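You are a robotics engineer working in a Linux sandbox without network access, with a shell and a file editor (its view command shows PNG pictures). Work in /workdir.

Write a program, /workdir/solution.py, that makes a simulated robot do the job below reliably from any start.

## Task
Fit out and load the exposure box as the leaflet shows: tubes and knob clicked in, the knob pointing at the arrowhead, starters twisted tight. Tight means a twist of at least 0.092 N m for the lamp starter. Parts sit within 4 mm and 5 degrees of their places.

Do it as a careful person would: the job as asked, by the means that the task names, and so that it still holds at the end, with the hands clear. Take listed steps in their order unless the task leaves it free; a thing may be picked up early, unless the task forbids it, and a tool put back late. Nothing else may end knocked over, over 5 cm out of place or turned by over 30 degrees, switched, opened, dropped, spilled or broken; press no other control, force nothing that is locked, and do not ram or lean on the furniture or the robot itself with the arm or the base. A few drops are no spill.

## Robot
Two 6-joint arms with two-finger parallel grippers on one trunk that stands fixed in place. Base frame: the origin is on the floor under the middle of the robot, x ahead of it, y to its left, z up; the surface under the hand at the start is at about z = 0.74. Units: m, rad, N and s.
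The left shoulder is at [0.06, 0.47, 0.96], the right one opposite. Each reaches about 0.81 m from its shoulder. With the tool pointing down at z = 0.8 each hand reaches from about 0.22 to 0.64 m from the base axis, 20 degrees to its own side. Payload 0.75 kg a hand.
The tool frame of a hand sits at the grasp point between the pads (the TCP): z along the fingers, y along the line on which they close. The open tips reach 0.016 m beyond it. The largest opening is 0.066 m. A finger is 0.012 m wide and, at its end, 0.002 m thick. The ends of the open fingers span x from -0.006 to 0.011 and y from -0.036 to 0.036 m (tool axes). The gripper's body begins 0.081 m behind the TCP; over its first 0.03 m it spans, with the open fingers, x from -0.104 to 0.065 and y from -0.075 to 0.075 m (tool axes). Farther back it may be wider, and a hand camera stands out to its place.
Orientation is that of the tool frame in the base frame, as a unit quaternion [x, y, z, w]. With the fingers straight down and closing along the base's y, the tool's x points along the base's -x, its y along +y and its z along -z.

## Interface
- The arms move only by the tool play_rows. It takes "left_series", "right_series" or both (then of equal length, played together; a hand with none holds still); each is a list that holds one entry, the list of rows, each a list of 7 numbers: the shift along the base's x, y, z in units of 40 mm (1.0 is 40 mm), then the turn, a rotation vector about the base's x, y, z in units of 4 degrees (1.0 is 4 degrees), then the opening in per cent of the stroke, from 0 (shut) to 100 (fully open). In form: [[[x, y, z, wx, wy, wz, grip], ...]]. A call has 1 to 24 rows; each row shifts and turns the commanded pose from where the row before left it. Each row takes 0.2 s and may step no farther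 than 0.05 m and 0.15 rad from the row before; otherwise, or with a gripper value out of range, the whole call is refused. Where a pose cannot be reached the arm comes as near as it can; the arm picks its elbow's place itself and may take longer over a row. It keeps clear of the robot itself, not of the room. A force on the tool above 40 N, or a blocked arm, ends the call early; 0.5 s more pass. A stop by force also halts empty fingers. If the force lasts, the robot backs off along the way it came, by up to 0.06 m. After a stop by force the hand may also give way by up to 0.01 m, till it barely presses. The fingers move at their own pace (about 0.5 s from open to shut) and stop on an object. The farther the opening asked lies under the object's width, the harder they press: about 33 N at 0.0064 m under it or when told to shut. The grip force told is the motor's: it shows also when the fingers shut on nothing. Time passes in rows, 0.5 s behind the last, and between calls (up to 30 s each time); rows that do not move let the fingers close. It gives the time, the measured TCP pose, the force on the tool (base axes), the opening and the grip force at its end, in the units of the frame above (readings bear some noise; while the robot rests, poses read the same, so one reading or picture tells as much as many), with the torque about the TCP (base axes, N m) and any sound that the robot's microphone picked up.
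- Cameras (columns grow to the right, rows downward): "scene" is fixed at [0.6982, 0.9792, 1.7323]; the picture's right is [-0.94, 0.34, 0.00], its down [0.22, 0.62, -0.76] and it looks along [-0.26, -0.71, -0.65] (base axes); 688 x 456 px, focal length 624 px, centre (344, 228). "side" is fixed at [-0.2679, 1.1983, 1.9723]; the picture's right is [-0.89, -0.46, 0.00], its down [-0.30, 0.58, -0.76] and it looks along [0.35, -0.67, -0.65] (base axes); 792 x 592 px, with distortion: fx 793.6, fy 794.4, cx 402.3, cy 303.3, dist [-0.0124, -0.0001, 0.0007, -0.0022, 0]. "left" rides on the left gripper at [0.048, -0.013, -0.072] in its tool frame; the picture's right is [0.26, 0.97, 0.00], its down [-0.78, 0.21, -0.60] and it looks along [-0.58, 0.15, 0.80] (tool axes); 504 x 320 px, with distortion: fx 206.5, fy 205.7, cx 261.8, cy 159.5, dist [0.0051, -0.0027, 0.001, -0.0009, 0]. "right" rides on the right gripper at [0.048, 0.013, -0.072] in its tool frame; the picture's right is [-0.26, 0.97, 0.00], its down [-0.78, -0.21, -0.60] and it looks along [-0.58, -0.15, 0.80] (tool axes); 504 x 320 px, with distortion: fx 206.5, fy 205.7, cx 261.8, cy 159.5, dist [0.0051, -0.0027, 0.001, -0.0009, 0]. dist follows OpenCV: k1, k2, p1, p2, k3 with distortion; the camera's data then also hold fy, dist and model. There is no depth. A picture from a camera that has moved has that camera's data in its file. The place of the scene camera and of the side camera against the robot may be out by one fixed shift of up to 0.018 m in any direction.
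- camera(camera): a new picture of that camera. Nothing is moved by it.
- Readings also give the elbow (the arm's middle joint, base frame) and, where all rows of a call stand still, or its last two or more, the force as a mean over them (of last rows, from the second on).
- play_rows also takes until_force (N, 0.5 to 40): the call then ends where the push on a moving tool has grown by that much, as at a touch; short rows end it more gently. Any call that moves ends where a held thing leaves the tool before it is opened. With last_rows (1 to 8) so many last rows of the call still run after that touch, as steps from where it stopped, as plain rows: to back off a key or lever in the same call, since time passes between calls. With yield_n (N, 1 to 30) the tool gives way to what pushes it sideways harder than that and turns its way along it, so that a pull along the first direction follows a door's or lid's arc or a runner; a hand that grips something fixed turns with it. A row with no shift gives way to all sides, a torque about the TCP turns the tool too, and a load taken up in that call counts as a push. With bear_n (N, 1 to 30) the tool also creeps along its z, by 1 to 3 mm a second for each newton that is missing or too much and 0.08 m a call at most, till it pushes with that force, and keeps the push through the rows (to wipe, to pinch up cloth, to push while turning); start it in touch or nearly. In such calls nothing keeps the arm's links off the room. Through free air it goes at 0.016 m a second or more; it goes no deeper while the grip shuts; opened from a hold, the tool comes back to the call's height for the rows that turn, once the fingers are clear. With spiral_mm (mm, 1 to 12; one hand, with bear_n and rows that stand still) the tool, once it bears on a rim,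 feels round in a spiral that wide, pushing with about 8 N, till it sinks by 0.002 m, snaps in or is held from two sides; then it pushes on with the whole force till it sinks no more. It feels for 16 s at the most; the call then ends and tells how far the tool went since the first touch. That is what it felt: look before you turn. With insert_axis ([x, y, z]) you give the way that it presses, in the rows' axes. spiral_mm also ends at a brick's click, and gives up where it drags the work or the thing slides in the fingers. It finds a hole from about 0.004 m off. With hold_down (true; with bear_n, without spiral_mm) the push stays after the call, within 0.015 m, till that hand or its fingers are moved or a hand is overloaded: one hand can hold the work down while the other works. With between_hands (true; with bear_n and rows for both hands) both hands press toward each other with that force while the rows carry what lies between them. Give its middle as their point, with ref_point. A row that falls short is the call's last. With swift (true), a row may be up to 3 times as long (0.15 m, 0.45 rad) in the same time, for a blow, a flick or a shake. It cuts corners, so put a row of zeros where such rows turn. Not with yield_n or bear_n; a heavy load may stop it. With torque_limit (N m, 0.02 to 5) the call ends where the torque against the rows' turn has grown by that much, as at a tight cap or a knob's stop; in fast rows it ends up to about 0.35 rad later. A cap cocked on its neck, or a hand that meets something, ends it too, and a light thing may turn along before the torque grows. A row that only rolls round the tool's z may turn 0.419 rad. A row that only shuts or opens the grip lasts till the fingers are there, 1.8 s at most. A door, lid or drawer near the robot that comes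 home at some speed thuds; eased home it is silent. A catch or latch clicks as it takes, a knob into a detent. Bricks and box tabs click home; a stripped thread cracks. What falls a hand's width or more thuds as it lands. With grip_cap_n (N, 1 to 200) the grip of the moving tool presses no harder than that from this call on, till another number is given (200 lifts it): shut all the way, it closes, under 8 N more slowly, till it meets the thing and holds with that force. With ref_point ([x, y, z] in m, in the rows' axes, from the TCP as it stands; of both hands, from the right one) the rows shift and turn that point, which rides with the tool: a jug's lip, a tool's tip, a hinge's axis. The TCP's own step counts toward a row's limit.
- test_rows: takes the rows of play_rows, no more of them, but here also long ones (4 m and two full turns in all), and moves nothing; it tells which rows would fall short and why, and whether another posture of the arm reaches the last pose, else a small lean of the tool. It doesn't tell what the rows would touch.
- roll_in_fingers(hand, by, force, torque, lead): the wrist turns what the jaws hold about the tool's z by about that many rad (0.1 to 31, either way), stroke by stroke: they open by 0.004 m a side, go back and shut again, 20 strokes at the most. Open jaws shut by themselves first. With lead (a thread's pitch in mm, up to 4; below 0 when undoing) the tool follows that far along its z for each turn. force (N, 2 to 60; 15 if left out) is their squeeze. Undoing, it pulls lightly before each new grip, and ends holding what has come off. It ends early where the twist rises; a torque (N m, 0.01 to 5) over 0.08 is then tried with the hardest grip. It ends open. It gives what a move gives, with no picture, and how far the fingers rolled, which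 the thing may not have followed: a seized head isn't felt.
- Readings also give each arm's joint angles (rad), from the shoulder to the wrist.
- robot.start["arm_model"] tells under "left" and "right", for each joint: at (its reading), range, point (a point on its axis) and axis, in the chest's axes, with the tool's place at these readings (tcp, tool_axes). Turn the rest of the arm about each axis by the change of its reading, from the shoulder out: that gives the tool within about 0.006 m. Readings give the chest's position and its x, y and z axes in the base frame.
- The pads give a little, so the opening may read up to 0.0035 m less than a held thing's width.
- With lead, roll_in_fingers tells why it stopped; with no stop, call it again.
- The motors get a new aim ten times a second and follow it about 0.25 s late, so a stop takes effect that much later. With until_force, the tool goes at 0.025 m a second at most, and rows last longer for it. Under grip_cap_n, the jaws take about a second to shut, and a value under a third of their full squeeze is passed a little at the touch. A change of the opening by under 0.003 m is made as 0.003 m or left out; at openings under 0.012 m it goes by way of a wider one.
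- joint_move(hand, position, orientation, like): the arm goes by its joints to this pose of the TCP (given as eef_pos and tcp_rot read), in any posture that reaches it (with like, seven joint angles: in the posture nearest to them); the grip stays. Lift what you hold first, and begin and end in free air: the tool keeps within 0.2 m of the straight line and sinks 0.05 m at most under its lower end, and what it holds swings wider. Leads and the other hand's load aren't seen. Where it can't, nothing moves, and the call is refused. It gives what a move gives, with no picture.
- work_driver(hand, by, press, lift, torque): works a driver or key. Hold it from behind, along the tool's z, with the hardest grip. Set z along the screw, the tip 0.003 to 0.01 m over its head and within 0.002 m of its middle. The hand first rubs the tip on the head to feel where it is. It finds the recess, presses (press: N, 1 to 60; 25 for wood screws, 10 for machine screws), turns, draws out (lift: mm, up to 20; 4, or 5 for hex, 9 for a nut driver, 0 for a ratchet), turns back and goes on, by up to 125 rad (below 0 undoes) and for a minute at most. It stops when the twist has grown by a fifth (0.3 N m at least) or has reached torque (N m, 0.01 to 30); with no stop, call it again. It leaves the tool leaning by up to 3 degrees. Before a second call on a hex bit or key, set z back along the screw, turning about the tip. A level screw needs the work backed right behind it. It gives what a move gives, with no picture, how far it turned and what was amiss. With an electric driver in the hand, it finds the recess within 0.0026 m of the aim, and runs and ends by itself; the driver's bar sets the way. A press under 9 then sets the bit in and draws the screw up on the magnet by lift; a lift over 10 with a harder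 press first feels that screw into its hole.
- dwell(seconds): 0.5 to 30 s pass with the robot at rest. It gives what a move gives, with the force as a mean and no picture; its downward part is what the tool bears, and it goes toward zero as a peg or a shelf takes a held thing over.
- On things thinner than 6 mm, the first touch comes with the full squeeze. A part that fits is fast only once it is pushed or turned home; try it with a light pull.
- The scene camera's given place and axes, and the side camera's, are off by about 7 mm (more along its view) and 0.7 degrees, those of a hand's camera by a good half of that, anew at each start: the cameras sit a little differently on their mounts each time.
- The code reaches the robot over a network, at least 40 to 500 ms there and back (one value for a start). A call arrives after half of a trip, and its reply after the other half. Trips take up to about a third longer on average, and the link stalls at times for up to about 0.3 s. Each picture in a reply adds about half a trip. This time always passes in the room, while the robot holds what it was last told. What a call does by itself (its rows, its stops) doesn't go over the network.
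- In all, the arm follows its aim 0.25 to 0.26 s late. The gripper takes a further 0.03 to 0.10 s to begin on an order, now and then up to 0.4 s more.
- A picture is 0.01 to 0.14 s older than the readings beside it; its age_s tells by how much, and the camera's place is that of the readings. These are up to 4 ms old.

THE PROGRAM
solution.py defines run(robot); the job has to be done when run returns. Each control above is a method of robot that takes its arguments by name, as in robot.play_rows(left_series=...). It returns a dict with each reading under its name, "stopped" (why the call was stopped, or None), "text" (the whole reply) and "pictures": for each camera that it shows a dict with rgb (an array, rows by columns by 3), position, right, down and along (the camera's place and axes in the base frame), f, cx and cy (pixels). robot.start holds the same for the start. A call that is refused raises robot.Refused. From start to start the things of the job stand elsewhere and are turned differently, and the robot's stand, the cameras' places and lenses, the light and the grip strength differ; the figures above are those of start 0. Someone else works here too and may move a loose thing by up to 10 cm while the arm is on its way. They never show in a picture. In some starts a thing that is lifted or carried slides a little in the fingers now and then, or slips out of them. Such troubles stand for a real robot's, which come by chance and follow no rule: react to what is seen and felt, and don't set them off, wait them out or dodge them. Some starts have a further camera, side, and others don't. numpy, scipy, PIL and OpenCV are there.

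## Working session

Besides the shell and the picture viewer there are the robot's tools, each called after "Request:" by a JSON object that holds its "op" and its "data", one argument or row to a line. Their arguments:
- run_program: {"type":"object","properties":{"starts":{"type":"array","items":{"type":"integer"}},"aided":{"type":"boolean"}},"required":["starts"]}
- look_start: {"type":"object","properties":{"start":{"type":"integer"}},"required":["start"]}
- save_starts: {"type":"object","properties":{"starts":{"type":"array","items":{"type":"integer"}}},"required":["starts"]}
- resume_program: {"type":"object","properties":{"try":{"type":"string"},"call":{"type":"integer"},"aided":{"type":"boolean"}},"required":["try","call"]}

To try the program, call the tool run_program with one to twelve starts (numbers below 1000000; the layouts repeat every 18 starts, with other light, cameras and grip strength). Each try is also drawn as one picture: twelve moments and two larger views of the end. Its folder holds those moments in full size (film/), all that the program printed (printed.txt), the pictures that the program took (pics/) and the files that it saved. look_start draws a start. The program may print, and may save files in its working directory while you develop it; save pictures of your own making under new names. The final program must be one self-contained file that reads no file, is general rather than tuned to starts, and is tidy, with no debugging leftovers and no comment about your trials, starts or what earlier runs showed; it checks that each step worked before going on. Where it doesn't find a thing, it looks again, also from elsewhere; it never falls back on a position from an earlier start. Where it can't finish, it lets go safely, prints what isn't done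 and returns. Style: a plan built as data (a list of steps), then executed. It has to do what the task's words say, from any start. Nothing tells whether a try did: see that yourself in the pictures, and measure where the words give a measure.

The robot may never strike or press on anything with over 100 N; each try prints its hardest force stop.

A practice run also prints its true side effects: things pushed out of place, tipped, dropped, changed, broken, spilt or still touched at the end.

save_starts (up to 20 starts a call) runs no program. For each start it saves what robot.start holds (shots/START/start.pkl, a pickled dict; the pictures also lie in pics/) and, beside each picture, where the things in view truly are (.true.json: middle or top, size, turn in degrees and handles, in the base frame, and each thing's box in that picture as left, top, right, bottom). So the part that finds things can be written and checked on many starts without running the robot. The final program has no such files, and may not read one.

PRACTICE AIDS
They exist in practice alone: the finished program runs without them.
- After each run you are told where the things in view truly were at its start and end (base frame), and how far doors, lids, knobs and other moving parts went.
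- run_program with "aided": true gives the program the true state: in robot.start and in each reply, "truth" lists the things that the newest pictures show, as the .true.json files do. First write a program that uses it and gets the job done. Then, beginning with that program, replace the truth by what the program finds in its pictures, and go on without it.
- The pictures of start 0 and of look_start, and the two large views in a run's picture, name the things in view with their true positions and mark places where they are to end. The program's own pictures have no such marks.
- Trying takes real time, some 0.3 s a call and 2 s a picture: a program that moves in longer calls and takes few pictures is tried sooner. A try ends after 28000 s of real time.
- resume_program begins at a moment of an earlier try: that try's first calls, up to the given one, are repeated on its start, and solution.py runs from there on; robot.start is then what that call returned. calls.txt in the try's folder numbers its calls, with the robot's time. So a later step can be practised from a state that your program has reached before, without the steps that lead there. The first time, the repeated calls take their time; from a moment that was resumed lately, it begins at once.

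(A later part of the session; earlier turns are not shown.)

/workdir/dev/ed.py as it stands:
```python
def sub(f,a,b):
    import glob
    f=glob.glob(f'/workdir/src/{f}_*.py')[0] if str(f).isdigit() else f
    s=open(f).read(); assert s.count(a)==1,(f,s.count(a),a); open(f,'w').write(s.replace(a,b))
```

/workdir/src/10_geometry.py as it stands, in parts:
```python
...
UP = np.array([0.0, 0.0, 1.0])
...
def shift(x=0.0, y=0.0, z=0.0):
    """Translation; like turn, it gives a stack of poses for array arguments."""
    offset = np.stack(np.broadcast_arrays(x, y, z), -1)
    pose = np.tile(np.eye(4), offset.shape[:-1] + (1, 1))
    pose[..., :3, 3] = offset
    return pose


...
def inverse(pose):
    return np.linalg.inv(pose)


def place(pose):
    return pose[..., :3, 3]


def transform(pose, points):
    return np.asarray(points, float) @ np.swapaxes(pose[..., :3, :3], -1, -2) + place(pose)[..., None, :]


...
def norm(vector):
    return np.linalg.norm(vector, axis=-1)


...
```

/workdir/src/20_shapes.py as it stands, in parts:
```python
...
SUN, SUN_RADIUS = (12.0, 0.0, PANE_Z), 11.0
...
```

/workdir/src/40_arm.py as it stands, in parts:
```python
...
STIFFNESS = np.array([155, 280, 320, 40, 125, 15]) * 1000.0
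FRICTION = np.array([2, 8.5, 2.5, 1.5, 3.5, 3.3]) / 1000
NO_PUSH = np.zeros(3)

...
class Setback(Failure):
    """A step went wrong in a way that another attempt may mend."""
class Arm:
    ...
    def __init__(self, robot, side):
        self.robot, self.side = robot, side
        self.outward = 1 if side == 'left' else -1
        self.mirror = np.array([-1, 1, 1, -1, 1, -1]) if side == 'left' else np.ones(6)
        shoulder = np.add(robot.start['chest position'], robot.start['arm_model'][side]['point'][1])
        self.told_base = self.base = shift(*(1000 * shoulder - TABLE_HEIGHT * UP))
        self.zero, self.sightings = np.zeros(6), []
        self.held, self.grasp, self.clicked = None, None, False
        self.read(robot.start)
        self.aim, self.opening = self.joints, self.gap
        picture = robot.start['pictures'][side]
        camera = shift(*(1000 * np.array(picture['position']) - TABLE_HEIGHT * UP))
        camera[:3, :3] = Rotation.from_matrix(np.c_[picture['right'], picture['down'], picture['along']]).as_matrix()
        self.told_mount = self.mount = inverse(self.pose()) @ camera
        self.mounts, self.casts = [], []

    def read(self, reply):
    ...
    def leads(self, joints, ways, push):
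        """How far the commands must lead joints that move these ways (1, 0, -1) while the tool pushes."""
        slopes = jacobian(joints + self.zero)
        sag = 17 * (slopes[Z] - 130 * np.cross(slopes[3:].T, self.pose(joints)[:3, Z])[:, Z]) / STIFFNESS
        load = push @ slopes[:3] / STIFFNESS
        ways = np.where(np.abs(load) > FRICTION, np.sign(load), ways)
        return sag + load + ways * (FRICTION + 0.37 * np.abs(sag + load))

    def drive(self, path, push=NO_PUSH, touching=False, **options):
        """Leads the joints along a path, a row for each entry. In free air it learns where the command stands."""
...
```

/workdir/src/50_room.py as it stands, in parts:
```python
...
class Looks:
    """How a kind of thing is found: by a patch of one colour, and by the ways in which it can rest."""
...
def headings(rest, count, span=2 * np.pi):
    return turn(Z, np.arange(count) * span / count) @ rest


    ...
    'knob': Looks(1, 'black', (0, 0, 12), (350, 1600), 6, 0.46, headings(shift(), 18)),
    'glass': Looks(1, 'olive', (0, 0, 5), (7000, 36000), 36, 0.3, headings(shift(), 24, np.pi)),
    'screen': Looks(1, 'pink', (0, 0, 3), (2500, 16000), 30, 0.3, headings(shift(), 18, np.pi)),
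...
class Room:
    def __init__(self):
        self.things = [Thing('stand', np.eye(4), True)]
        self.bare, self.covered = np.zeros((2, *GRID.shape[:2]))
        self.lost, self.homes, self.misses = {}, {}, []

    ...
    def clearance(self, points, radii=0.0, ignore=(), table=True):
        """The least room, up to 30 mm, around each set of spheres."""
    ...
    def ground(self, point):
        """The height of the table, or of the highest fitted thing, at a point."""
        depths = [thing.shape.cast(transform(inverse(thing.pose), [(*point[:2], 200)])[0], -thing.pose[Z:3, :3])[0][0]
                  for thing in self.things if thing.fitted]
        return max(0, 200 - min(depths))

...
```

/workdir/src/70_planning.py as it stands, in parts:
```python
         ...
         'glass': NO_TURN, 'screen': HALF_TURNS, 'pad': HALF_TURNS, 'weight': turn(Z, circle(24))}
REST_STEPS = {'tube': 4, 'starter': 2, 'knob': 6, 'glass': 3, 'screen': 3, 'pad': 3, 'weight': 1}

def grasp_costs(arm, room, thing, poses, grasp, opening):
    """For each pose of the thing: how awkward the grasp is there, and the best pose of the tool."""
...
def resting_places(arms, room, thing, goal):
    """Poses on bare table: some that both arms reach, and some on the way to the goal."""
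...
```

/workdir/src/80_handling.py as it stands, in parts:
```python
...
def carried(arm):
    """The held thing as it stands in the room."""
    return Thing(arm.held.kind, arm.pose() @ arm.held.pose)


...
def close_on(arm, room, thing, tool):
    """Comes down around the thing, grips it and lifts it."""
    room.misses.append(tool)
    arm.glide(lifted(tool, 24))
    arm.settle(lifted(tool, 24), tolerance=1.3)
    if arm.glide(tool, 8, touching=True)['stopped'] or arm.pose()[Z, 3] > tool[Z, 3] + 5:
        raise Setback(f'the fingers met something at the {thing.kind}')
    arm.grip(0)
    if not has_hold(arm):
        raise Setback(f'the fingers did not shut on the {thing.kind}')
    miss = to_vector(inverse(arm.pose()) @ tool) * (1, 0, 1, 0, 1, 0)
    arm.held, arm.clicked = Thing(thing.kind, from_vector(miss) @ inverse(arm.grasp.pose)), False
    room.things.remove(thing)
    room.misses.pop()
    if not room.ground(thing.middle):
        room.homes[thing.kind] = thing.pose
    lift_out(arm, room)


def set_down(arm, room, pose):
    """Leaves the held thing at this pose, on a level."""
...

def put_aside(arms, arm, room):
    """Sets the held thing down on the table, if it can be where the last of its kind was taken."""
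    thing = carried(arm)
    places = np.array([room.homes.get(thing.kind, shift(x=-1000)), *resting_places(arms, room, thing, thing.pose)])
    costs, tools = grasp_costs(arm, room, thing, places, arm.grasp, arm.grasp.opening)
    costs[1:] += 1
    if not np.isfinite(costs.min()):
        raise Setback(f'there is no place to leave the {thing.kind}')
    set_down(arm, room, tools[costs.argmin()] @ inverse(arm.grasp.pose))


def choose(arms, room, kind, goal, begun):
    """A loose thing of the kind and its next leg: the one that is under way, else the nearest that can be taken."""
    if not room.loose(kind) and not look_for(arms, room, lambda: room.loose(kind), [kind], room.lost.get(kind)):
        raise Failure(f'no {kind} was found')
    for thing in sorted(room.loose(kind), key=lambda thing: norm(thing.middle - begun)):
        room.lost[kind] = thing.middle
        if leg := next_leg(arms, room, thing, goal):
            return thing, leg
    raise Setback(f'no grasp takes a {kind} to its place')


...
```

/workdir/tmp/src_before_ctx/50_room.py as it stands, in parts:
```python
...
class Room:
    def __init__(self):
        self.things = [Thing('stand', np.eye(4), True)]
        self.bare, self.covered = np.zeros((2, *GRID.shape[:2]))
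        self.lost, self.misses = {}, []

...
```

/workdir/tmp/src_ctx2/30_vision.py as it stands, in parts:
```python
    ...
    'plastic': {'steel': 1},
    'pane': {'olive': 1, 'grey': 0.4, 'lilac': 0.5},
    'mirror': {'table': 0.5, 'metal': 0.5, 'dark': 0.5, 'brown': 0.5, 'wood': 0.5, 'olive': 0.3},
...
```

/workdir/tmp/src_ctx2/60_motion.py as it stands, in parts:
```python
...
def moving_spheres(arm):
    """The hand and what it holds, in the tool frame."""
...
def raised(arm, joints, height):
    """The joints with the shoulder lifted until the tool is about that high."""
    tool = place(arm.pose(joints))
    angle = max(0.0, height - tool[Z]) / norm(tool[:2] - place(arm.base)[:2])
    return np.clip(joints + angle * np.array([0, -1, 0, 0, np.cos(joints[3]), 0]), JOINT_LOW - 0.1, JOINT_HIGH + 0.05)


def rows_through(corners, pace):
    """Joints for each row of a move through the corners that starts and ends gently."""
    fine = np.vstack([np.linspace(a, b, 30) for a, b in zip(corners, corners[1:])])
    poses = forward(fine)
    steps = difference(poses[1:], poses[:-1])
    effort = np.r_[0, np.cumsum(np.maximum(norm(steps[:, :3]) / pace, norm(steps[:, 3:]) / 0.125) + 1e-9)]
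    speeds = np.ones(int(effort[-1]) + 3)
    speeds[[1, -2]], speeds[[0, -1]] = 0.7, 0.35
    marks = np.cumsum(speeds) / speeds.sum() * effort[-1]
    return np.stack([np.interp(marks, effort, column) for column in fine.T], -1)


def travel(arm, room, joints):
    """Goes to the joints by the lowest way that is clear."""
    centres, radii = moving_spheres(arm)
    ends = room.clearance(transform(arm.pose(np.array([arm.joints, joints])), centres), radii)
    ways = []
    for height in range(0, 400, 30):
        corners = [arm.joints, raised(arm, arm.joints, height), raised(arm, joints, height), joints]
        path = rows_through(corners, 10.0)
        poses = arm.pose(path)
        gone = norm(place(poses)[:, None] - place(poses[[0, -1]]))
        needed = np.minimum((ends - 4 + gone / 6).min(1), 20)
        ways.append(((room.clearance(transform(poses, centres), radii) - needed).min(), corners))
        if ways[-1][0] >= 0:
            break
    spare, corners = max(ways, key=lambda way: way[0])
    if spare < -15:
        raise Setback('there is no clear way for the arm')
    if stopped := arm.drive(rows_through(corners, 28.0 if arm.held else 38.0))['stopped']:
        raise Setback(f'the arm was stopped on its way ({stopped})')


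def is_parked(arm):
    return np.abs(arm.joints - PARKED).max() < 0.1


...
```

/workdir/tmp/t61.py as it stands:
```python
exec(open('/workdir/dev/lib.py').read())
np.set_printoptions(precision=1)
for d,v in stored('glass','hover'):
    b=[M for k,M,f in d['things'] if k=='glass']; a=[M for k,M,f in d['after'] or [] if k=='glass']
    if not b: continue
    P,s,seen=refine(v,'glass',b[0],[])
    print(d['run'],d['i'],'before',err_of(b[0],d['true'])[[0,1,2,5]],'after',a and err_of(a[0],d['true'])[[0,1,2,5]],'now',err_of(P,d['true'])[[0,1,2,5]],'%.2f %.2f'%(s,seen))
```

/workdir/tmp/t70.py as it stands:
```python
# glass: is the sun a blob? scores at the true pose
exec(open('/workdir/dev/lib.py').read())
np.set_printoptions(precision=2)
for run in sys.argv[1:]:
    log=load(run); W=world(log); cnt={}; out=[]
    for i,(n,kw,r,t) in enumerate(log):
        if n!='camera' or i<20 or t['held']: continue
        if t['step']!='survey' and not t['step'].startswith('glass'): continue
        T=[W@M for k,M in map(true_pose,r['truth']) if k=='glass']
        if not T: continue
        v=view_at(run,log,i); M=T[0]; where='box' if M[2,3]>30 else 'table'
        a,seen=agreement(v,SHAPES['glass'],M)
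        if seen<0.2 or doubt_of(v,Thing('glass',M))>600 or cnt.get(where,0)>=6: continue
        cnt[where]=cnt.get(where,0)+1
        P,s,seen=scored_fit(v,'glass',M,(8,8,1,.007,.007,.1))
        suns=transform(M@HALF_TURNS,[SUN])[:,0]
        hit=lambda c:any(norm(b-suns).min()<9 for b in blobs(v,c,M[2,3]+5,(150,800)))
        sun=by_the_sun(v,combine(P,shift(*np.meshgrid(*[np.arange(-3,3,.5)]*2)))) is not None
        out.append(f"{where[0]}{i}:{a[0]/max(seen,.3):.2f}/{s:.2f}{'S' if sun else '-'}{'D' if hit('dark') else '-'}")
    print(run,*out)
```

```bash
cd /workdir && python - <<'E'
exec(open('dev/ed.py').read())
sub(40,"""        sag = 17 * (slopes[Z] - 130 * np.cross(slopes[3:].T, self.pose(joints)[:3, Z])[:, Z]) / STIFFNESS
""","""        burdens = [(HAND_WEIGHT, -130 * UP)] + ([(WEIGHTS.get(self.held.kind, 0), place(self.held.pose))] if self.held else [])
        sag = sum(weight * (slopes[Z] + np.cross(slopes[3:].T, self.pose(joints)[:3, :3] @ point)[:, Z])
                  for weight, point in burdens) / STIFFNESS
""")
sub(40,"""        burdens = [(HAND_WEIGHT, -130 * UP)] + ([(WEIGHTS.get(self.held.kind, 0), place(self.held.pose))] if self.held else [])
""","""        burdens = [(WEIGHTS['hand'], -130 * UP)]
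        if self.held:
            burdens.append((WEIGHTS.get(self.held.kind, 0), place(self.held.pose)))
""")
sub(40,"NO_PUSH = ","WEIGHTS = {'hand': 17.0, 'glass': 4.4, 'screen': 1.0, 'pad': 1.2, 'weight': 2.2}\nNO_PUSH = ")
sub(40,"self.held, self.grasp, self.clicked = None, None, False","self.held, self.grasp, self.source, self.clicked = None, None, None, False")
sub(30,"'pane': {'olive': 1, 'grey': 0.4, 'lilac': 0.5},","'pane': {'olive': 1, 'grey': 0.7, 'lilac': 0.7, 'white': 0.6, 'teal': 0.6, 'dark': 0.6},")
sub(50,"'glass': Looks(1, 'olive', (0, 0, 5), (7000, 36000), 36, 0.3, headings(shift(), 24, np.pi)),","'glass': Looks(1, 'dark', SUN, (150, 800), 4, 0.3, headings(shift(), 48)),")
sub(50,"self.lost, self.homes, self.misses = {}, {}, []","self.lost, self.misses = {}, []")
sub(70,"'glass': 3, 'screen': 3","'glass': 4, 'screen': 3")
sub(80,"""    if not room.ground(thing.middle):
        room.homes[thing.kind] = thing.pose
""","""    arm.source = tool @ inverse(arm.grasp.pose)
""")
s=open('src/80_handling.py').read(); a=s.index('def put_aside'); b=s.index('def choose')
open('src/80_handling.py','w').write(s[:a]+'''def put_aside(arms, arm, room):
    """Sets the held thing down where it was taken or, if that was in the box, on the table if there is room."""
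    thing, pose = carried(arm), arm.source
    if room.ground(place(pose)) and len(places := resting_places(arms, room, thing, pose)):
        costs, tools = grasp_costs(arm, room, thing, places, arm.grasp, arm.grasp.opening)
        if np.isfinite(costs.min()):
            pose = tools[costs.argmin()] @ inverse(arm.grasp.pose)
    set_down(arm, room, pose)


'''+s[b:])
sub(60,"""    effort = np.r_[0, np.cumsum(np.maximum(norm(steps[:, :3]) / pace, norm(steps[:, 3:]) / 0.125) + 1e-9)]
""","""    efforts = norm(steps[:, :3]) / pace, norm(steps[:, 3:]) / 0.125, np.abs(np.diff(fine[:, 2])) / 0.125
    effort = np.r_[0, np.cumsum(np.max(efforts, 0) + 1e-9)]
""")
s=open('src/60_motion.py').read(); a=s.index('def travel'); b=s.index('def is_parked')
open('src/60_motion.py','w').write(s[:a]+'''def clear_way(arm, room, joints):
    """The corners of the lowest way to the joints that is clear."""
    centres, radii = moving_spheres(arm)
    ends = room.clearance(transform(arm.pose(np.array([arm.joints, joints])), centres), radii)
    ways = []
    for height in range(0, 400, 30):
        corners = [arm.joints, raised(arm, arm.joints, height), raised(arm, joints, height), joints]
        poses = arm.pose(rows_through(corners, 10.0))
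        gone = norm(place(poses)[:, None] - place(poses[[0, -1]]))
        needed = np.minimum((ends - 4 + gone / 6).min(1), 20)
        ways.append(((room.clearance(transform(poses, centres), radii) - needed).min(), corners))
        if ways[-1][0] >= 0:
            break
    spare, corners = max(ways, key=lambda way: way[0])
    if spare < -15:
        raise Setback('there is no clear way for the arm')
    return corners


def travel(arm, room, joints):
    """Goes to the joints. Friction alone can stop a stretched arm, so after a stop it goes on, slowly, once."""
    for pace in 28.0 if arm.held else 38.0, 12.0:
        if not (stopped := arm.drive(rows_through(clear_way(arm, room, joints), pace))['stopped']):
            return
    raise Setback(f'the arm was stopped on its way ({stopped})')


'''+s[b:])
E
python tmp/t70.py 021_start36 021_start39 021_start47 020_start53;  python tmp/t61.py | cut -c1-200| sed 's/after.*now/now/' | awk 'NR%2'; time python tmp/t24.py 020_start38 020_start49 020_start53 018_start24 019_start18 018_start20 021_start36 021_start39 021_start42 021_start47 018_start29 018_start34
```

```text
021_start36 t61:0.57/0.61SD t63:0.66/0.62SD t65:0.70/0.61SD t67:0.70/0.63SD t69:0.36/0.43SD t76:0.53/0.55SD b96:0.41/0.41SD b100:0.37/0.41SD b102:0.39/0.41SD b105:0.20/0.25SD b107:0.36/0.38SD b109:0.30/0.37SD
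021_start39 t63:0.62/0.58SD t65:0.56/0.60SD t67:0.68/0.57-- t76:0.60/0.56SD b98:0.39/0.45SD b100:0.25/0.34SD b102:0.38/0.41SD b104:0.39/0.40SD b106:0.33/0.43SD b108:0.41/0.45--
021_start47 t63:0.68/0.62SD t65:0.66/0.65SD t67:0.75/0.67-- t89:0.55/0.55SD b108:0.38/0.46SD b110:0.30/0.39SD b112:0.38/0.43SD b114:0.33/0.40SD b116:0.25/0.36-- b118:0.33/0.45--
020_start53 t61:0.70/0.66SD t63:0.68/0.70-- t65:0.80/0.70-- t67:0.72/0.68SD t69:0.36/0.50SD t308:0.41/0.40S- b428:0.38/0.45SD
017_start0 356 before [ 5.8 14.2 -5.  -0.1] now [-1.8  1.2  0.9  0.1] 0.58 0.22
017_start0 372 before [-0.3  9.2 -5.   0.9] now [-0.5  0.7  1.8  0.5] 0.52 0.19
017_start0 387 before [-4.9  5.8 -5.   0.9] now [-1.7 -0.9  0.5  0.7] 0.34 0.19
017_start8 361 before [ 2.6 -0.2  0.9  0.5] now [ 1.4 -1.4  1.1  0.5] 0.53 0.40
018_start24 511 before [-2.1  0.2 -0.1  0. ] now [-0.4  0.4  0.   0. ] 0.58 0.61
018_start29 519 before [-1.  -1.5  6.1 -1. ] now [-0.3 -1.2 -0.  -0.4] 0.59 0.24
018_start29 523 before [-0.2 -0.9  0.6 -0.4] now [-0.8 -1.7  0.9 -0.4] 0.59 0.24
018_start29 625 before [-1.8 10.6  8.7 -0.5] now [ 1.3  1.9  8.5 -0.4] 0.36 0.27
018_start29 635 before [-1.6 15.  11.7 -0.2] now [ 6.2 -1.3 12.3 -0.6] 0.32 0.45
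018_start29 727 before [-2.2 -3.   5.5  1.6] now [-0.4 -1.6  1.   0.4] 0.60 0.25
018_start34 456 before [0.8 1.2 0.1 0. ] now [1.9 0.8 0.1 0.2] 0.50 0.42
020_start49 435 before [-2.2 -0.8  0.5 -0.1] now [-0.7 -2.   1.2 -0.6] 0.54 0.26
020_start49 700 before [-2.5 -2.8  2.9 -1.4] now [-1.1 -2.2  1.4 -1. ] 0.58 0.26
020_start38 24s n=[9, 10] missing [] lea(-8,-1,0) scr(-1,1,-0) gla(-1,1,-0;0) tub(0,-1,-1) tub(-1,-1,0) tub(-0,-1,0) sta(-0,-1,0) sta(-3,1,-1) sta(-3,1,0) wei(-4,2,-0) pad(-4,2,-0) wei(-3,-0,0) kno(-3,0,0;-0) 
020_start49 27s n=[11, 10] missing [] lea(-7,6,0) sta(0,0,0) scr(0,-0,-0) gla(3,-0,1;-0) tub(0,0,-0) tub(2,-1,-4) sta(1,-0,0) sta(0,-1,0) wei(0,-0,0) kno(-0,-1,0;3) pad(0,0,-0) wei(0,0,0) tub(0,0,0) 
020_start53 31s n=[8, 11] missing [] lea(-6,2,0) scr(0,-0,-0) gla(1,-0,-0;0) tub(-1,-1,-1) sta(-2,0,0) sta(-0,1,-1) tub(-0,-1,-1) kno(0,-0,1;0) wei(0,0,0) wei(-1,-1,-0) tub(0,-2,1) sta(0,-0,0) pad(-2,1,-0) 
018_start24 27s n=[9, 11] missing [] lea(-8,7,0) sta(0,-0,0) wei(-1,1,0) scr(-0,-1,-0) gla(1,2,-0;0) tub(1,-0,-1) sta(-0,1,0) sta(1,-0,0) pad(-1,-1,-0) tub(-0,-1,-0) kno(-0,1,1;1) wei(1,-0,-0) tub(0,0,1) 
019_start18 31s n=[7, 11] missing [] lea(-3,-5,0) scr(1,1,0) gla(6,-0,-0;0) tub(-2,-0,0) sta(-3,1,-1) sta(-1,-2,-1) sta(-1,1,0) tub(-1,0,0) pad(-3,1,0) kno(-1,-0,0;1) wei(-2,1,0) wei(-2,-1,0) tub(-1,-1,1) 
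018_start20 26s n=[8, 10] missing [] lea(-8,-1,0) sta(1,-2,0) scr(1,1,-0) gla(1,1,-0;0) tub(0,-1,-0) tub(-1,-1,-1) tub(-0,-1,-1) sta(-0,1,-0) sta(-2,1,1) wei(-2,-1,-0) wei(-1,-1,0) pad(-2,-0,-0) kno(-0,-1,0;-1) 
021_start36 31s n=[8, 11] missing [] lea(-3,-4,0) scr(1,1,0) gla(3,1,-0;-0) tub(-0,1,1) sta(-1,2,-1) sta(-1,-2,-1) sta(-0,0,0) tub(-1,1,-1) pad(-0,2,-0) kno(-1,0,0;-1) wei(-1,0,0) wei(0,-0,0) tub(-0,0,1) 
021_start39 27s n=[9, 11] missing [] lea(-7,2,0) sta(0,0,0) scr(0,-0,-0) gla(-0,-1,-0;0) tub(1,-0,0) tub(0,1,-0) sta(1,1,-1) sta(-0,1,1) pad(-0,2,-0) tub(1,0,-0) wei(-1,1,0) kno(-0,1,1;1) wei(2,0,0) 
021_start42 28s n=[10, 11] missing [] lea(-11,-6,0) sta(1,1,0) wei(-1,1,-0) scr(0,-1,0) gla(3,-1,-0;-0) tub(0,1,1) sta(0,0,0) sta(1,0,0) pad(-0,0,-0) tub(-0,0,1) kno(0,1,1;-3) wei(1,-0,0) tub(2,0,1) 
021_start47 33s n=[10, 11] missing ['pad'] lea(-6,7,0) sta(-1,1,1) scr(0,-0,-0) gla(1,-1,-0;0) tub(-1,-1,-1) sta(-1,-0,0) sta(-1,-1,-1) tub(-1,-1,-1) tub(-1,-2,-1) wei(-1,-1,0) kno(-1,0,0;3) wei(-1,-1,-0) 
018_start29 30s n=[10, 11] missing ['pad'] lea(-3,2,0) sta(-0,0,1) scr(-0,-1,-0) gla(0,-1,-1;0) tub(-0,-1,-0) sta(-1,0,0) sta(-1,-0,-1) tub(-0,-1,-0) tub(-1,-1,0) kno(-1,0,0;1) wei(-1,-0,-0) wei(-1,-0,0) 
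018_start34 36s n=[10, 10] missing [] lea(-1,3,0) pad(-0,-1,-0) scr(-0,1,-0) gla(1,1,0;0) tub(-3,-0,-4) sta(-0,0,0) sta(-4,0,0) sta(-4,0,0) tub(-3,-0,-4) tub(-2,-1,-1) kno(-4,-0,0;-1) wei(-2,1,-0) wei(-2,0,0) 
real	3m2.721s
user	5m45.216s
sys	0m4.161s
```

```bash
cd /workdir; ls; wc -l src/*; cat build.sh; ls runs | tail -20
```

```text
build.sh
dev
pics
runs
shots
solution.py
src
start0
tmp
  133 src/10_geometry.py
  174 src/20_shapes.py
  281 src/30_vision.py
  156 src/40_arm.py
  226 src/50_room.py
  100 src/60_motion.py
  168 src/65_survey.py
  134 src/70_planning.py
  146 src/80_handling.py
  204 src/85_fitting.py
   17 src/88_plan.py
   27 src/90_main.py
 1766 total
#!/bin/bash
# build.sh [dev files]  -> solution.py ; without an argument the final program
cd /workdir
files=$(ls src/[1-9]*.py); if [ -n "$1" ]; then files="$files dev/tools.py $*"; fi
python - $files <<'P'
import sys
open('solution.py','w').write('\n\n\n'.join(open(f).read().strip('\n') for f in sys.argv[1:])+'\n')
P
python -c "import ast;ast.parse(open('/workdir/solution.py').read())" && wc -l solution.py
018_start29
018_start30
018_start34
019_start18
019_start20
019_start29
019_start34
020_start36
020_start38
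020_start39
020_start42
020_start43
020_start47
020_start49
020_start52
020_start53
021_start36
021_start39
021_start42
021_start47
```

```bash
cd /workdir; cat src/10* src/20* 
```

```text
"""Fits out and loads the exposure box.

Lengths are in mm and angles in rad. Poses are 4x4 matrices in the room frame, which has the axes of the
robot's base and its origin at the height of the table top.
"""
import re
from dataclasses import dataclass
from functools import lru_cache
from itertools import product

import cv2
import numpy as np
from scipy.optimize import least_squares
from scipy.spatial.transform import Rotation

# ---------------------------------------------------------------------------------------------------------------
# Geometry and kinematics
# ---------------------------------------------------------------------------------------------------------------

DEG = np.pi / 180
X, Y, Z = range(3)
UP = np.array([0.0, 0.0, 1.0])
TABLE_HEIGHT = 740.0

UPPER_ARM, FOREARM, WRIST_TO_TCP, ELBOW_SET = 305.94, 300.0, 199.7, np.arctan2(60, 300)
JOINT_LOW = np.array([-2.9, -1.7, 0.40, -2.9, 0.2, -2.95])
JOINT_HIGH = np.array([2.9, 1.2, 2.95, 2.9, 2.1, 2.95])


def shift(x=0.0, y=0.0, z=0.0):
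    """Translation; like turn, it gives a stack of poses for array arguments."""
    offset = np.stack(np.broadcast_arrays(x, y, z), -1)
    pose = np.tile(np.eye(4), offset.shape[:-1] + (1, 1))
    pose[..., :3, 3] = offset
    return pose


def turn(axis, angle):
    angle = np.asarray(angle, float)
    i, j = (axis + 1) % 3, (axis + 2) % 3
    pose = np.tile(np.eye(4), angle.shape + (1, 1))
    pose[..., i, i] = pose[..., j, j] = np.cos(angle)
    pose[..., j, i], pose[..., i, j] = np.sin(angle), -np.sin(angle)
    return pose


def inverse(pose):
    return np.linalg.inv(pose)


def place(pose):
    return pose[..., :3, 3]


def transform(pose, points):
    return np.asarray(points, float) @ np.swapaxes(pose[..., :3, :3], -1, -2) + place(pose)[..., None, :]


def from_vector(vector):
    """Pose from a shift and a rotation vector."""
    pose = shift(*vector[:3])
    pose[:3, :3] = Rotation.from_rotvec(vector[3:]).as_matrix()
    return pose


def to_vector(pose):
    return np.concatenate([place(pose), Rotation.from_matrix(pose[..., :3, :3]).as_rotvec()], -1)


def difference(goal, pose):
    """Shift and rotation vector, in the room's axes, that take pose to goal."""
    vector = to_vector(goal @ inverse(pose))
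    vector[..., :3] = place(goal) - place(pose)
    return vector


def displaced(pose, vector):
    """The reverse of difference."""
    return shift(*place(pose)) @ from_vector(vector) @ shift(*-place(pose)) @ pose


def norm(vector):
    return np.linalg.norm(vector, axis=-1)


def unit(vector):
    return vector / np.maximum(norm(vector), 1e-9)[..., None]


def angle_between(a, b):
    return np.arccos(np.clip((unit(a) * unit(b)).sum(-1), -1, 1))


def circle(count):
    return np.arange(count) * 2 * np.pi / count


def combine(first, second):
    """Every product of a pose of the first stack with one of the second."""
    return (first.reshape(-1, 1, 4, 4) @ second.reshape(1, -1, 4, 4)).reshape(-1, 4, 4)


def forward(joints):
    """Pose of the tool in the shoulder's frame."""
    q = np.moveaxis(joints, -1, 0)
    return (turn(Z, q[0]) @ turn(Y, q[1] + ELBOW_SET) @ shift(z=UPPER_ARM) @ turn(Y, q[2] - ELBOW_SET)
            @ shift(z=FOREARM) @ turn(Z, q[3]) @ turn(Y, q[4]) @ turn(Z, q[5]) @ shift(z=WRIST_TO_TCP))


def backward(pose):
    """Joints for a tool pose in the shoulder's frame; beyond reach they come out with the elbow straight."""
    wrist = place(pose) - WRIST_TO_TCP * pose[..., :3, Z]
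    span = np.minimum(norm(wrist), UPPER_ARM + FOREARM)
    yaw = np.arctan2(wrist[..., Y], wrist[..., X])
    pitch = np.arctan2(norm(wrist[..., :2]), wrist[..., Z])
    skew = UPPER_ARM ** 2 - FOREARM ** 2
    upper = pitch - np.arccos(np.clip((span ** 2 + skew) / (2 * UPPER_ARM * span), -1, 1)) - ELBOW_SET
    fore = pitch + np.arccos(np.clip((span ** 2 - skew) / (2 * FOREARM * span), -1, 1))
    rest = turn(Y, -fore) @ turn(Z, -yaw) @ pose
    return np.stack([yaw, upper, fore - upper, np.arctan2(rest[..., Y, Z], rest[..., X, Z]),
                     np.arccos(np.clip(rest[..., Z, Z], -1, 1)), np.arctan2(rest[..., Z, Y], -rest[..., Z, X])], -1)


def joint_margin(joints):
    return np.minimum(joints - JOINT_LOW, JOINT_HIGH - joints).min(-1)


def jacobian(joints):
    return difference(forward(joints + 1e-6 * np.eye(6)), forward(joints)).T / 1e-6


DOWN, LYING = turn(Y, np.pi), turn(Y, np.pi / 2)
NO_TURN, HALF_TURNS = turn(Z, circle(1)), turn(Z, circle(2))
# ---------------------------------------------------------------------------------------------------------------
# Models of the things
# ---------------------------------------------------------------------------------------------------------------


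class Shape:
    """Coloured blocks (xs, ys, zs, colour) and rods along z (x, y, radius, zs, colour)."""

    def __init__(self, blocks=(), rods=(), step=3.0):
        spans = np.sort(np.array([block[:3] for block in blocks], float).reshape(-1, 3, 2))
        self.low, self.high = spans[..., 0], spans[..., 1]
        self.rods = np.array([(x, y, r, *zs) for x, y, r, zs, _ in rods], float).reshape(-1, 5)
        self.colours = np.array([solid[-1] for solid in (*blocks, *rods)] + ['none'])
        self.step = step
        points, tangents = [], []
        for span, axis, i, j in product(spans, range(3), (0, 1), (0, 1)):
            run = self.spread(*span[axis])
            edge = np.tile(np.roll([0, span[(axis + 1) % 3, i], span[(axis + 2) % 3, j]], axis), (len(run), 1))
            edge[:, axis] = run
            points.append(edge)
            tangents.append(np.tile(np.eye(3)[axis], (len(run), 1)))
        for x, y, radius, bottom, top in self.rods:
            angles = circle(int(9 * radius / step) + 4)
            for z in (bottom, top) if top - bottom > 1 else (top,):
                points.append(np.c_[x + radius * np.cos(angles), y + radius * np.sin(angles), z + 0 * angles])
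                tangents.append(np.c_[-np.sin(angles), np.cos(angles), 0 * angles])
        self.points, self.tangents = np.vstack(points), np.vstack(tangents)
        self.corners = np.array(list(product(*zip(self.points.min(0), self.points.max(0)))))
        self.middle = self.corners.mean(0)
        self.radius = norm(self.points - self.middle).max()

    def spread(self, low, high):
        count = int((high - low) / self.step + 0.5)
        return low + (np.arange(count) + 0.5) * (high - low) / max(count, 1)

    def edges(self, eye):
        """Points and tangents along all edges, with the rods' outlines as seen from the eye."""
        points, tangents = [self.points], [self.tangents]
        for (x, y, radius, bottom, top), side in product(self.rods, (-1, 1)):
            away = eye[:2] - (x, y)
            angle = np.arctan2(away[Y], away[X]) + side * np.arccos(radius / max(radius, norm(away)))
            run = np.outer(self.spread(bottom, top), UP)
            points.append(run + (x + radius * np.cos(angle), y + radius * np.sin(angle), 0))
            tangents.append(0 * run + UP)
        return np.vstack(points), np.vstack(tangents)

    def cast(self, eye, rays):
        """Depth, colour and face of the first surface on each ray."""
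        rays = np.where(np.abs(rays) < 1e-9, 1e-9, rays)
        a, b = (self.low - eye) / rays[:, None], (self.high - eye) / rays[:, None]
        entries = np.minimum(a, b)
        enter, leave, faces = [entries.max(2)], [np.maximum(a, b).min(2)], [entries.argmax(2)]
        away, square = eye[:2] - self.rods[:, :2], (rays[:, :2] ** 2).sum(1)[:, None]
        closest = -(rays[:, :2] @ away.T) / square
        chord = np.sqrt(np.maximum(closest ** 2 - ((away ** 2).sum(1) - self.rods[:, 2] ** 2) / square, 0))
        a, b = (self.rods[:, 3] - eye[Z]) / rays[:, 2:], (self.rods[:, 4] - eye[Z]) / rays[:, 2:]
        enter = np.hstack(enter + [np.maximum(closest - chord, np.minimum(a, b))])
        leave = np.hstack(leave + [np.minimum(closest + chord, np.maximum(a, b))])
        faces = np.hstack(faces + [np.where(np.minimum(a, b) > closest - chord, Z, 3)])
        depths = np.where((enter < leave) & (enter > 0), enter, 1e6)
        rows, first = np.arange(len(rays)), depths.argmin(1)
        missed = depths[rows, first] == 1e6
        return depths[rows, first], self.colours[np.where(missed, -1, first)], np.where(missed, -1, faces[rows, first])

    def distance(self, points):
        """Signed distance of the points from the surface."""
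        points = points[:, None]
        blocks = np.maximum(self.low - points, points - self.high)
        rods = np.stack([norm(points[..., :2] - self.rods[:, :2]) - self.rods[:, 2],
                         np.maximum(self.rods[:, 3] - points[..., Z], points[..., Z] - self.rods[:, 4])], -1)
        return np.hstack([norm(np.maximum(out, 0)) + np.minimum(out.max(2), 0) for out in (blocks, rods)]).min(1)


def mirrored(xs, ys, zs, colour, axis, about=0.0):
    spans = [xs, ys, zs]
    spans[axis] = [2 * about - value for value in spans[axis]]
    return [(xs, ys, zs, colour), (*spans, colour)]


def frame_bars(half_x, half_y, bar, zs, colour):
    return (mirrored((half_x - bar, half_x), (-half_y, half_y), zs, colour, X)
            + mirrored((bar - half_x, half_x - bar), (half_y - bar, half_y), zs, colour, Y))


WELL_Y, FLOOR_Z, PANEL_Z, LEDGE_Z, RIM_Z = 49.0, 8.8, 34.5, 46.0, 51.4
CLIP_XS, SOCKET_XS, SOCKET_Y, SHAFT = (-42.0, 0.0, 42.0), (-35.0, 10.0, 55.0), -93.0, (-58.0, -134.0)
PANE_Z, PIN_Y = 5.0, 42.0
SUN, SUN_RADIUS = (12.0, 0.0, PANE_Z), 11.0
PAD_HANDLE = ((-24.5, 24.5), (-7, 7), (21, 50), 'brown')
PAD_PINS = [(0, y, 3.5, (21, 50), 'steel') for y in (-PIN_Y, PIN_Y)]


def box_shape():
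    """The origin is under the middle of the box; the panel is at its -y end and the arrowhead points along x."""
    half = [((-68, 68), (143, 159), (0, LEDGE_Z), 'teal'), ((-84, 84), (154, 159), (LEDGE_Z, RIM_Z), 'teal')]
    half += mirrored((79, 84), (89, 154), (LEDGE_Z, RIM_Z), 'teal', X)
    for x in CLIP_XS:
        half += [((x - 11.3, x + 11.3), (117.8, 126.4), (FLOOR_Z, 30.7), 'white'),
                 ((x - 9, x + 9), (107, 117), (FLOOR_Z, 13), 'white')]
        half += mirrored((x + 8.5, x + 10.3), (107, 117), (FLOOR_Z, 22.4), 'white', X, x)
    blocks = [((-84, 84), (-159, -61), (0, PANEL_Z), 'teal'), ((-68, 68), (-45, 143), (0, FLOOR_Z), 'steel')]
    blocks += mirrored((68, 84), (-61, 159), (0, LEDGE_Z), 'teal', X)
    blocks += [block for solid in half for block in mirrored(*solid, Y, WELL_Y)]
    rods = [(*SHAFT, 3, (PANEL_Z, PANEL_Z + 10), 'steel')]
    for x in SOCKET_XS:
        rods += [(x, SOCKET_Y, 14.5, (PANEL_Z, PANEL_Z + 0.5), 'white'),
                 (x, SOCKET_Y, 10.8, (PANEL_Z, PANEL_Z + 0.51), 'teal')]
    return Shape(blocks, rods, step=4.0)


SHAPES = {
    'box': box_shape(),
    'leaflet': Shape([((-1, 0), (-210, 210), (0, 328), 'paper')], step=12.0),
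    'stand': Shape([((-300, 170), (-750, 750), (0, 78), 'dark')],
                   [(60, y, 75, (80, 260), 'dark') for y in (-470, 470)], step=50.0),
    'tube': Shape(rods=[(0, 0, 7.9, (-68, -58), 'steel'), (0, 0, 7.9, (-58, 58), 'lilac'),
                        (0, 0, 7.9, (58, 68), 'steel')], step=2.0),
    'starter': Shape(rods=[(0, 0, 10.5, (-17.5, 6), 'plastic'), (0, 0, 10.5, (6, 12), 'green'),
                           (0, 0, 10.5, (12, 17.5), 'plastic')], step=1.5),
    'knob': Shape([((0.5, 14), (-1.6, 1.6), (16, 16.8), 'plastic')],
                  [(0, 0, 15, (0, 15), 'black'), (0, 0, 14, (15, 16), 'black')], step=1.5),
    'glass': Shape(frame_bars(78, 104, 10, (0, 17.9), 'mirror') + frame_bars(78, 104, 10, (17.9, 18), 'metal')
                   + [((-68, 68), (-94, 94), (0, PANE_Z), 'pane')],
                   [(*SUN[:2], SUN_RADIUS, (PANE_Z, PANE_Z + 0.1), 'dark')]),
    'screen': Shape(frame_bars(63.5, 89.5, 18, (0, 28), 'wood') + [((-45.5, 45.5), (-71.5, 71.5), (0, 3), 'pink')]),
    'pad': Shape([((-43, 43), (-69, 69), (0, 11), 'dark'), ((-43, 43), (-69, 69), (11, 21), 'ply'), PAD_HANDLE],
                 PAD_PINS),
    'weight': Shape(rods=[(0, 0, 22, (0, 20), 'red'), (0, 0, 4.5, (19.6, 20.01), 'hole')], step=2.0),
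}
# What is fitted of a held thing whose other edges are easily mistaken for mirror images or for what lies behind it.
LANDMARKS = {
    'glass': Shape(mirrored((68, 78), (-104, 104), (17.9, 18), 'metal', X),
                   [(*SUN[:2], SUN_RADIUS, (PANE_Z, PANE_Z + 0.1), 'black')], step=1.5),
    'pad': Shape([PAD_HANDLE], PAD_PINS, step=1.5),
}


@dataclass(eq=False)
class Thing:
    kind: str
    pose: np.ndarray
    fitted: bool = False
    doubt: float = np.inf

    @property
    def shape(self):
        return SHAPES[self.kind]

    @property
    def middle(self):
        return transform(self.pose, [self.shape.middle])[0]


# Outline of the +y finger in the tool frame, with y counted from its pad.
FINGER_TIP = np.array([[8.3, 0.4, 17.2], [-1.5, 0.0, 15.4]])
FINGER_WAIST = np.array([[15.6, 17.6, -20.0], [-14.3, 3.5, -20.0]])
FINGER_ROOT = np.array([[20.0, 27.0, -45.0], [20.0, 6.0, -50.0], [-26.0, 6.5, -55.0], [-26.0, 27.0, -55.0]])
KNUCKLE = np.array([[26 + 7.5 * np.cos(a), y, -55 + 7.5 * np.sin(a)] for a in circle(12) for y in (6, 24)]
                   + [[x, y, -64] for x in (-30, 28) for y in (6, 24)])


def on_finger(points, gap, side):
    return (points + (0, gap / 2, 0)) * (1, side, 1)


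def hand_spheres(gap):
    """Centres and radii of spheres that stand for the hand, in the tool frame."""
    finger = np.array([(x, y, z) for z in (16, 10, 3, -5, -14, -24, -36, -50)
                       for x in np.linspace(0.36 * z - 7.5, 11.7 - 0.2 * z, 3) for y in (0, 9.2 - 0.43 * z)])
    fingers = [(*point, 0) for side in (-1, 1) for point in on_finger(finger, gap, side)]
    body = [(x, y, -96, 20) for x in np.linspace(-89, 50, 7) for y in np.linspace(-60, 60, 6)]
    camera_and_rails = [(x, side * y, z, r) for x, y, z, r in ((55, 13, -78, 27), (0, 62, -72, 15)) for side in (-1, 1)]
    spheres = np.array(fingers + body + camera_and_rails + [(0, 0, -145, 50), (0, 0, -200, 50)], float)
    return spheres[:, :3], spheres[:, 3]
```

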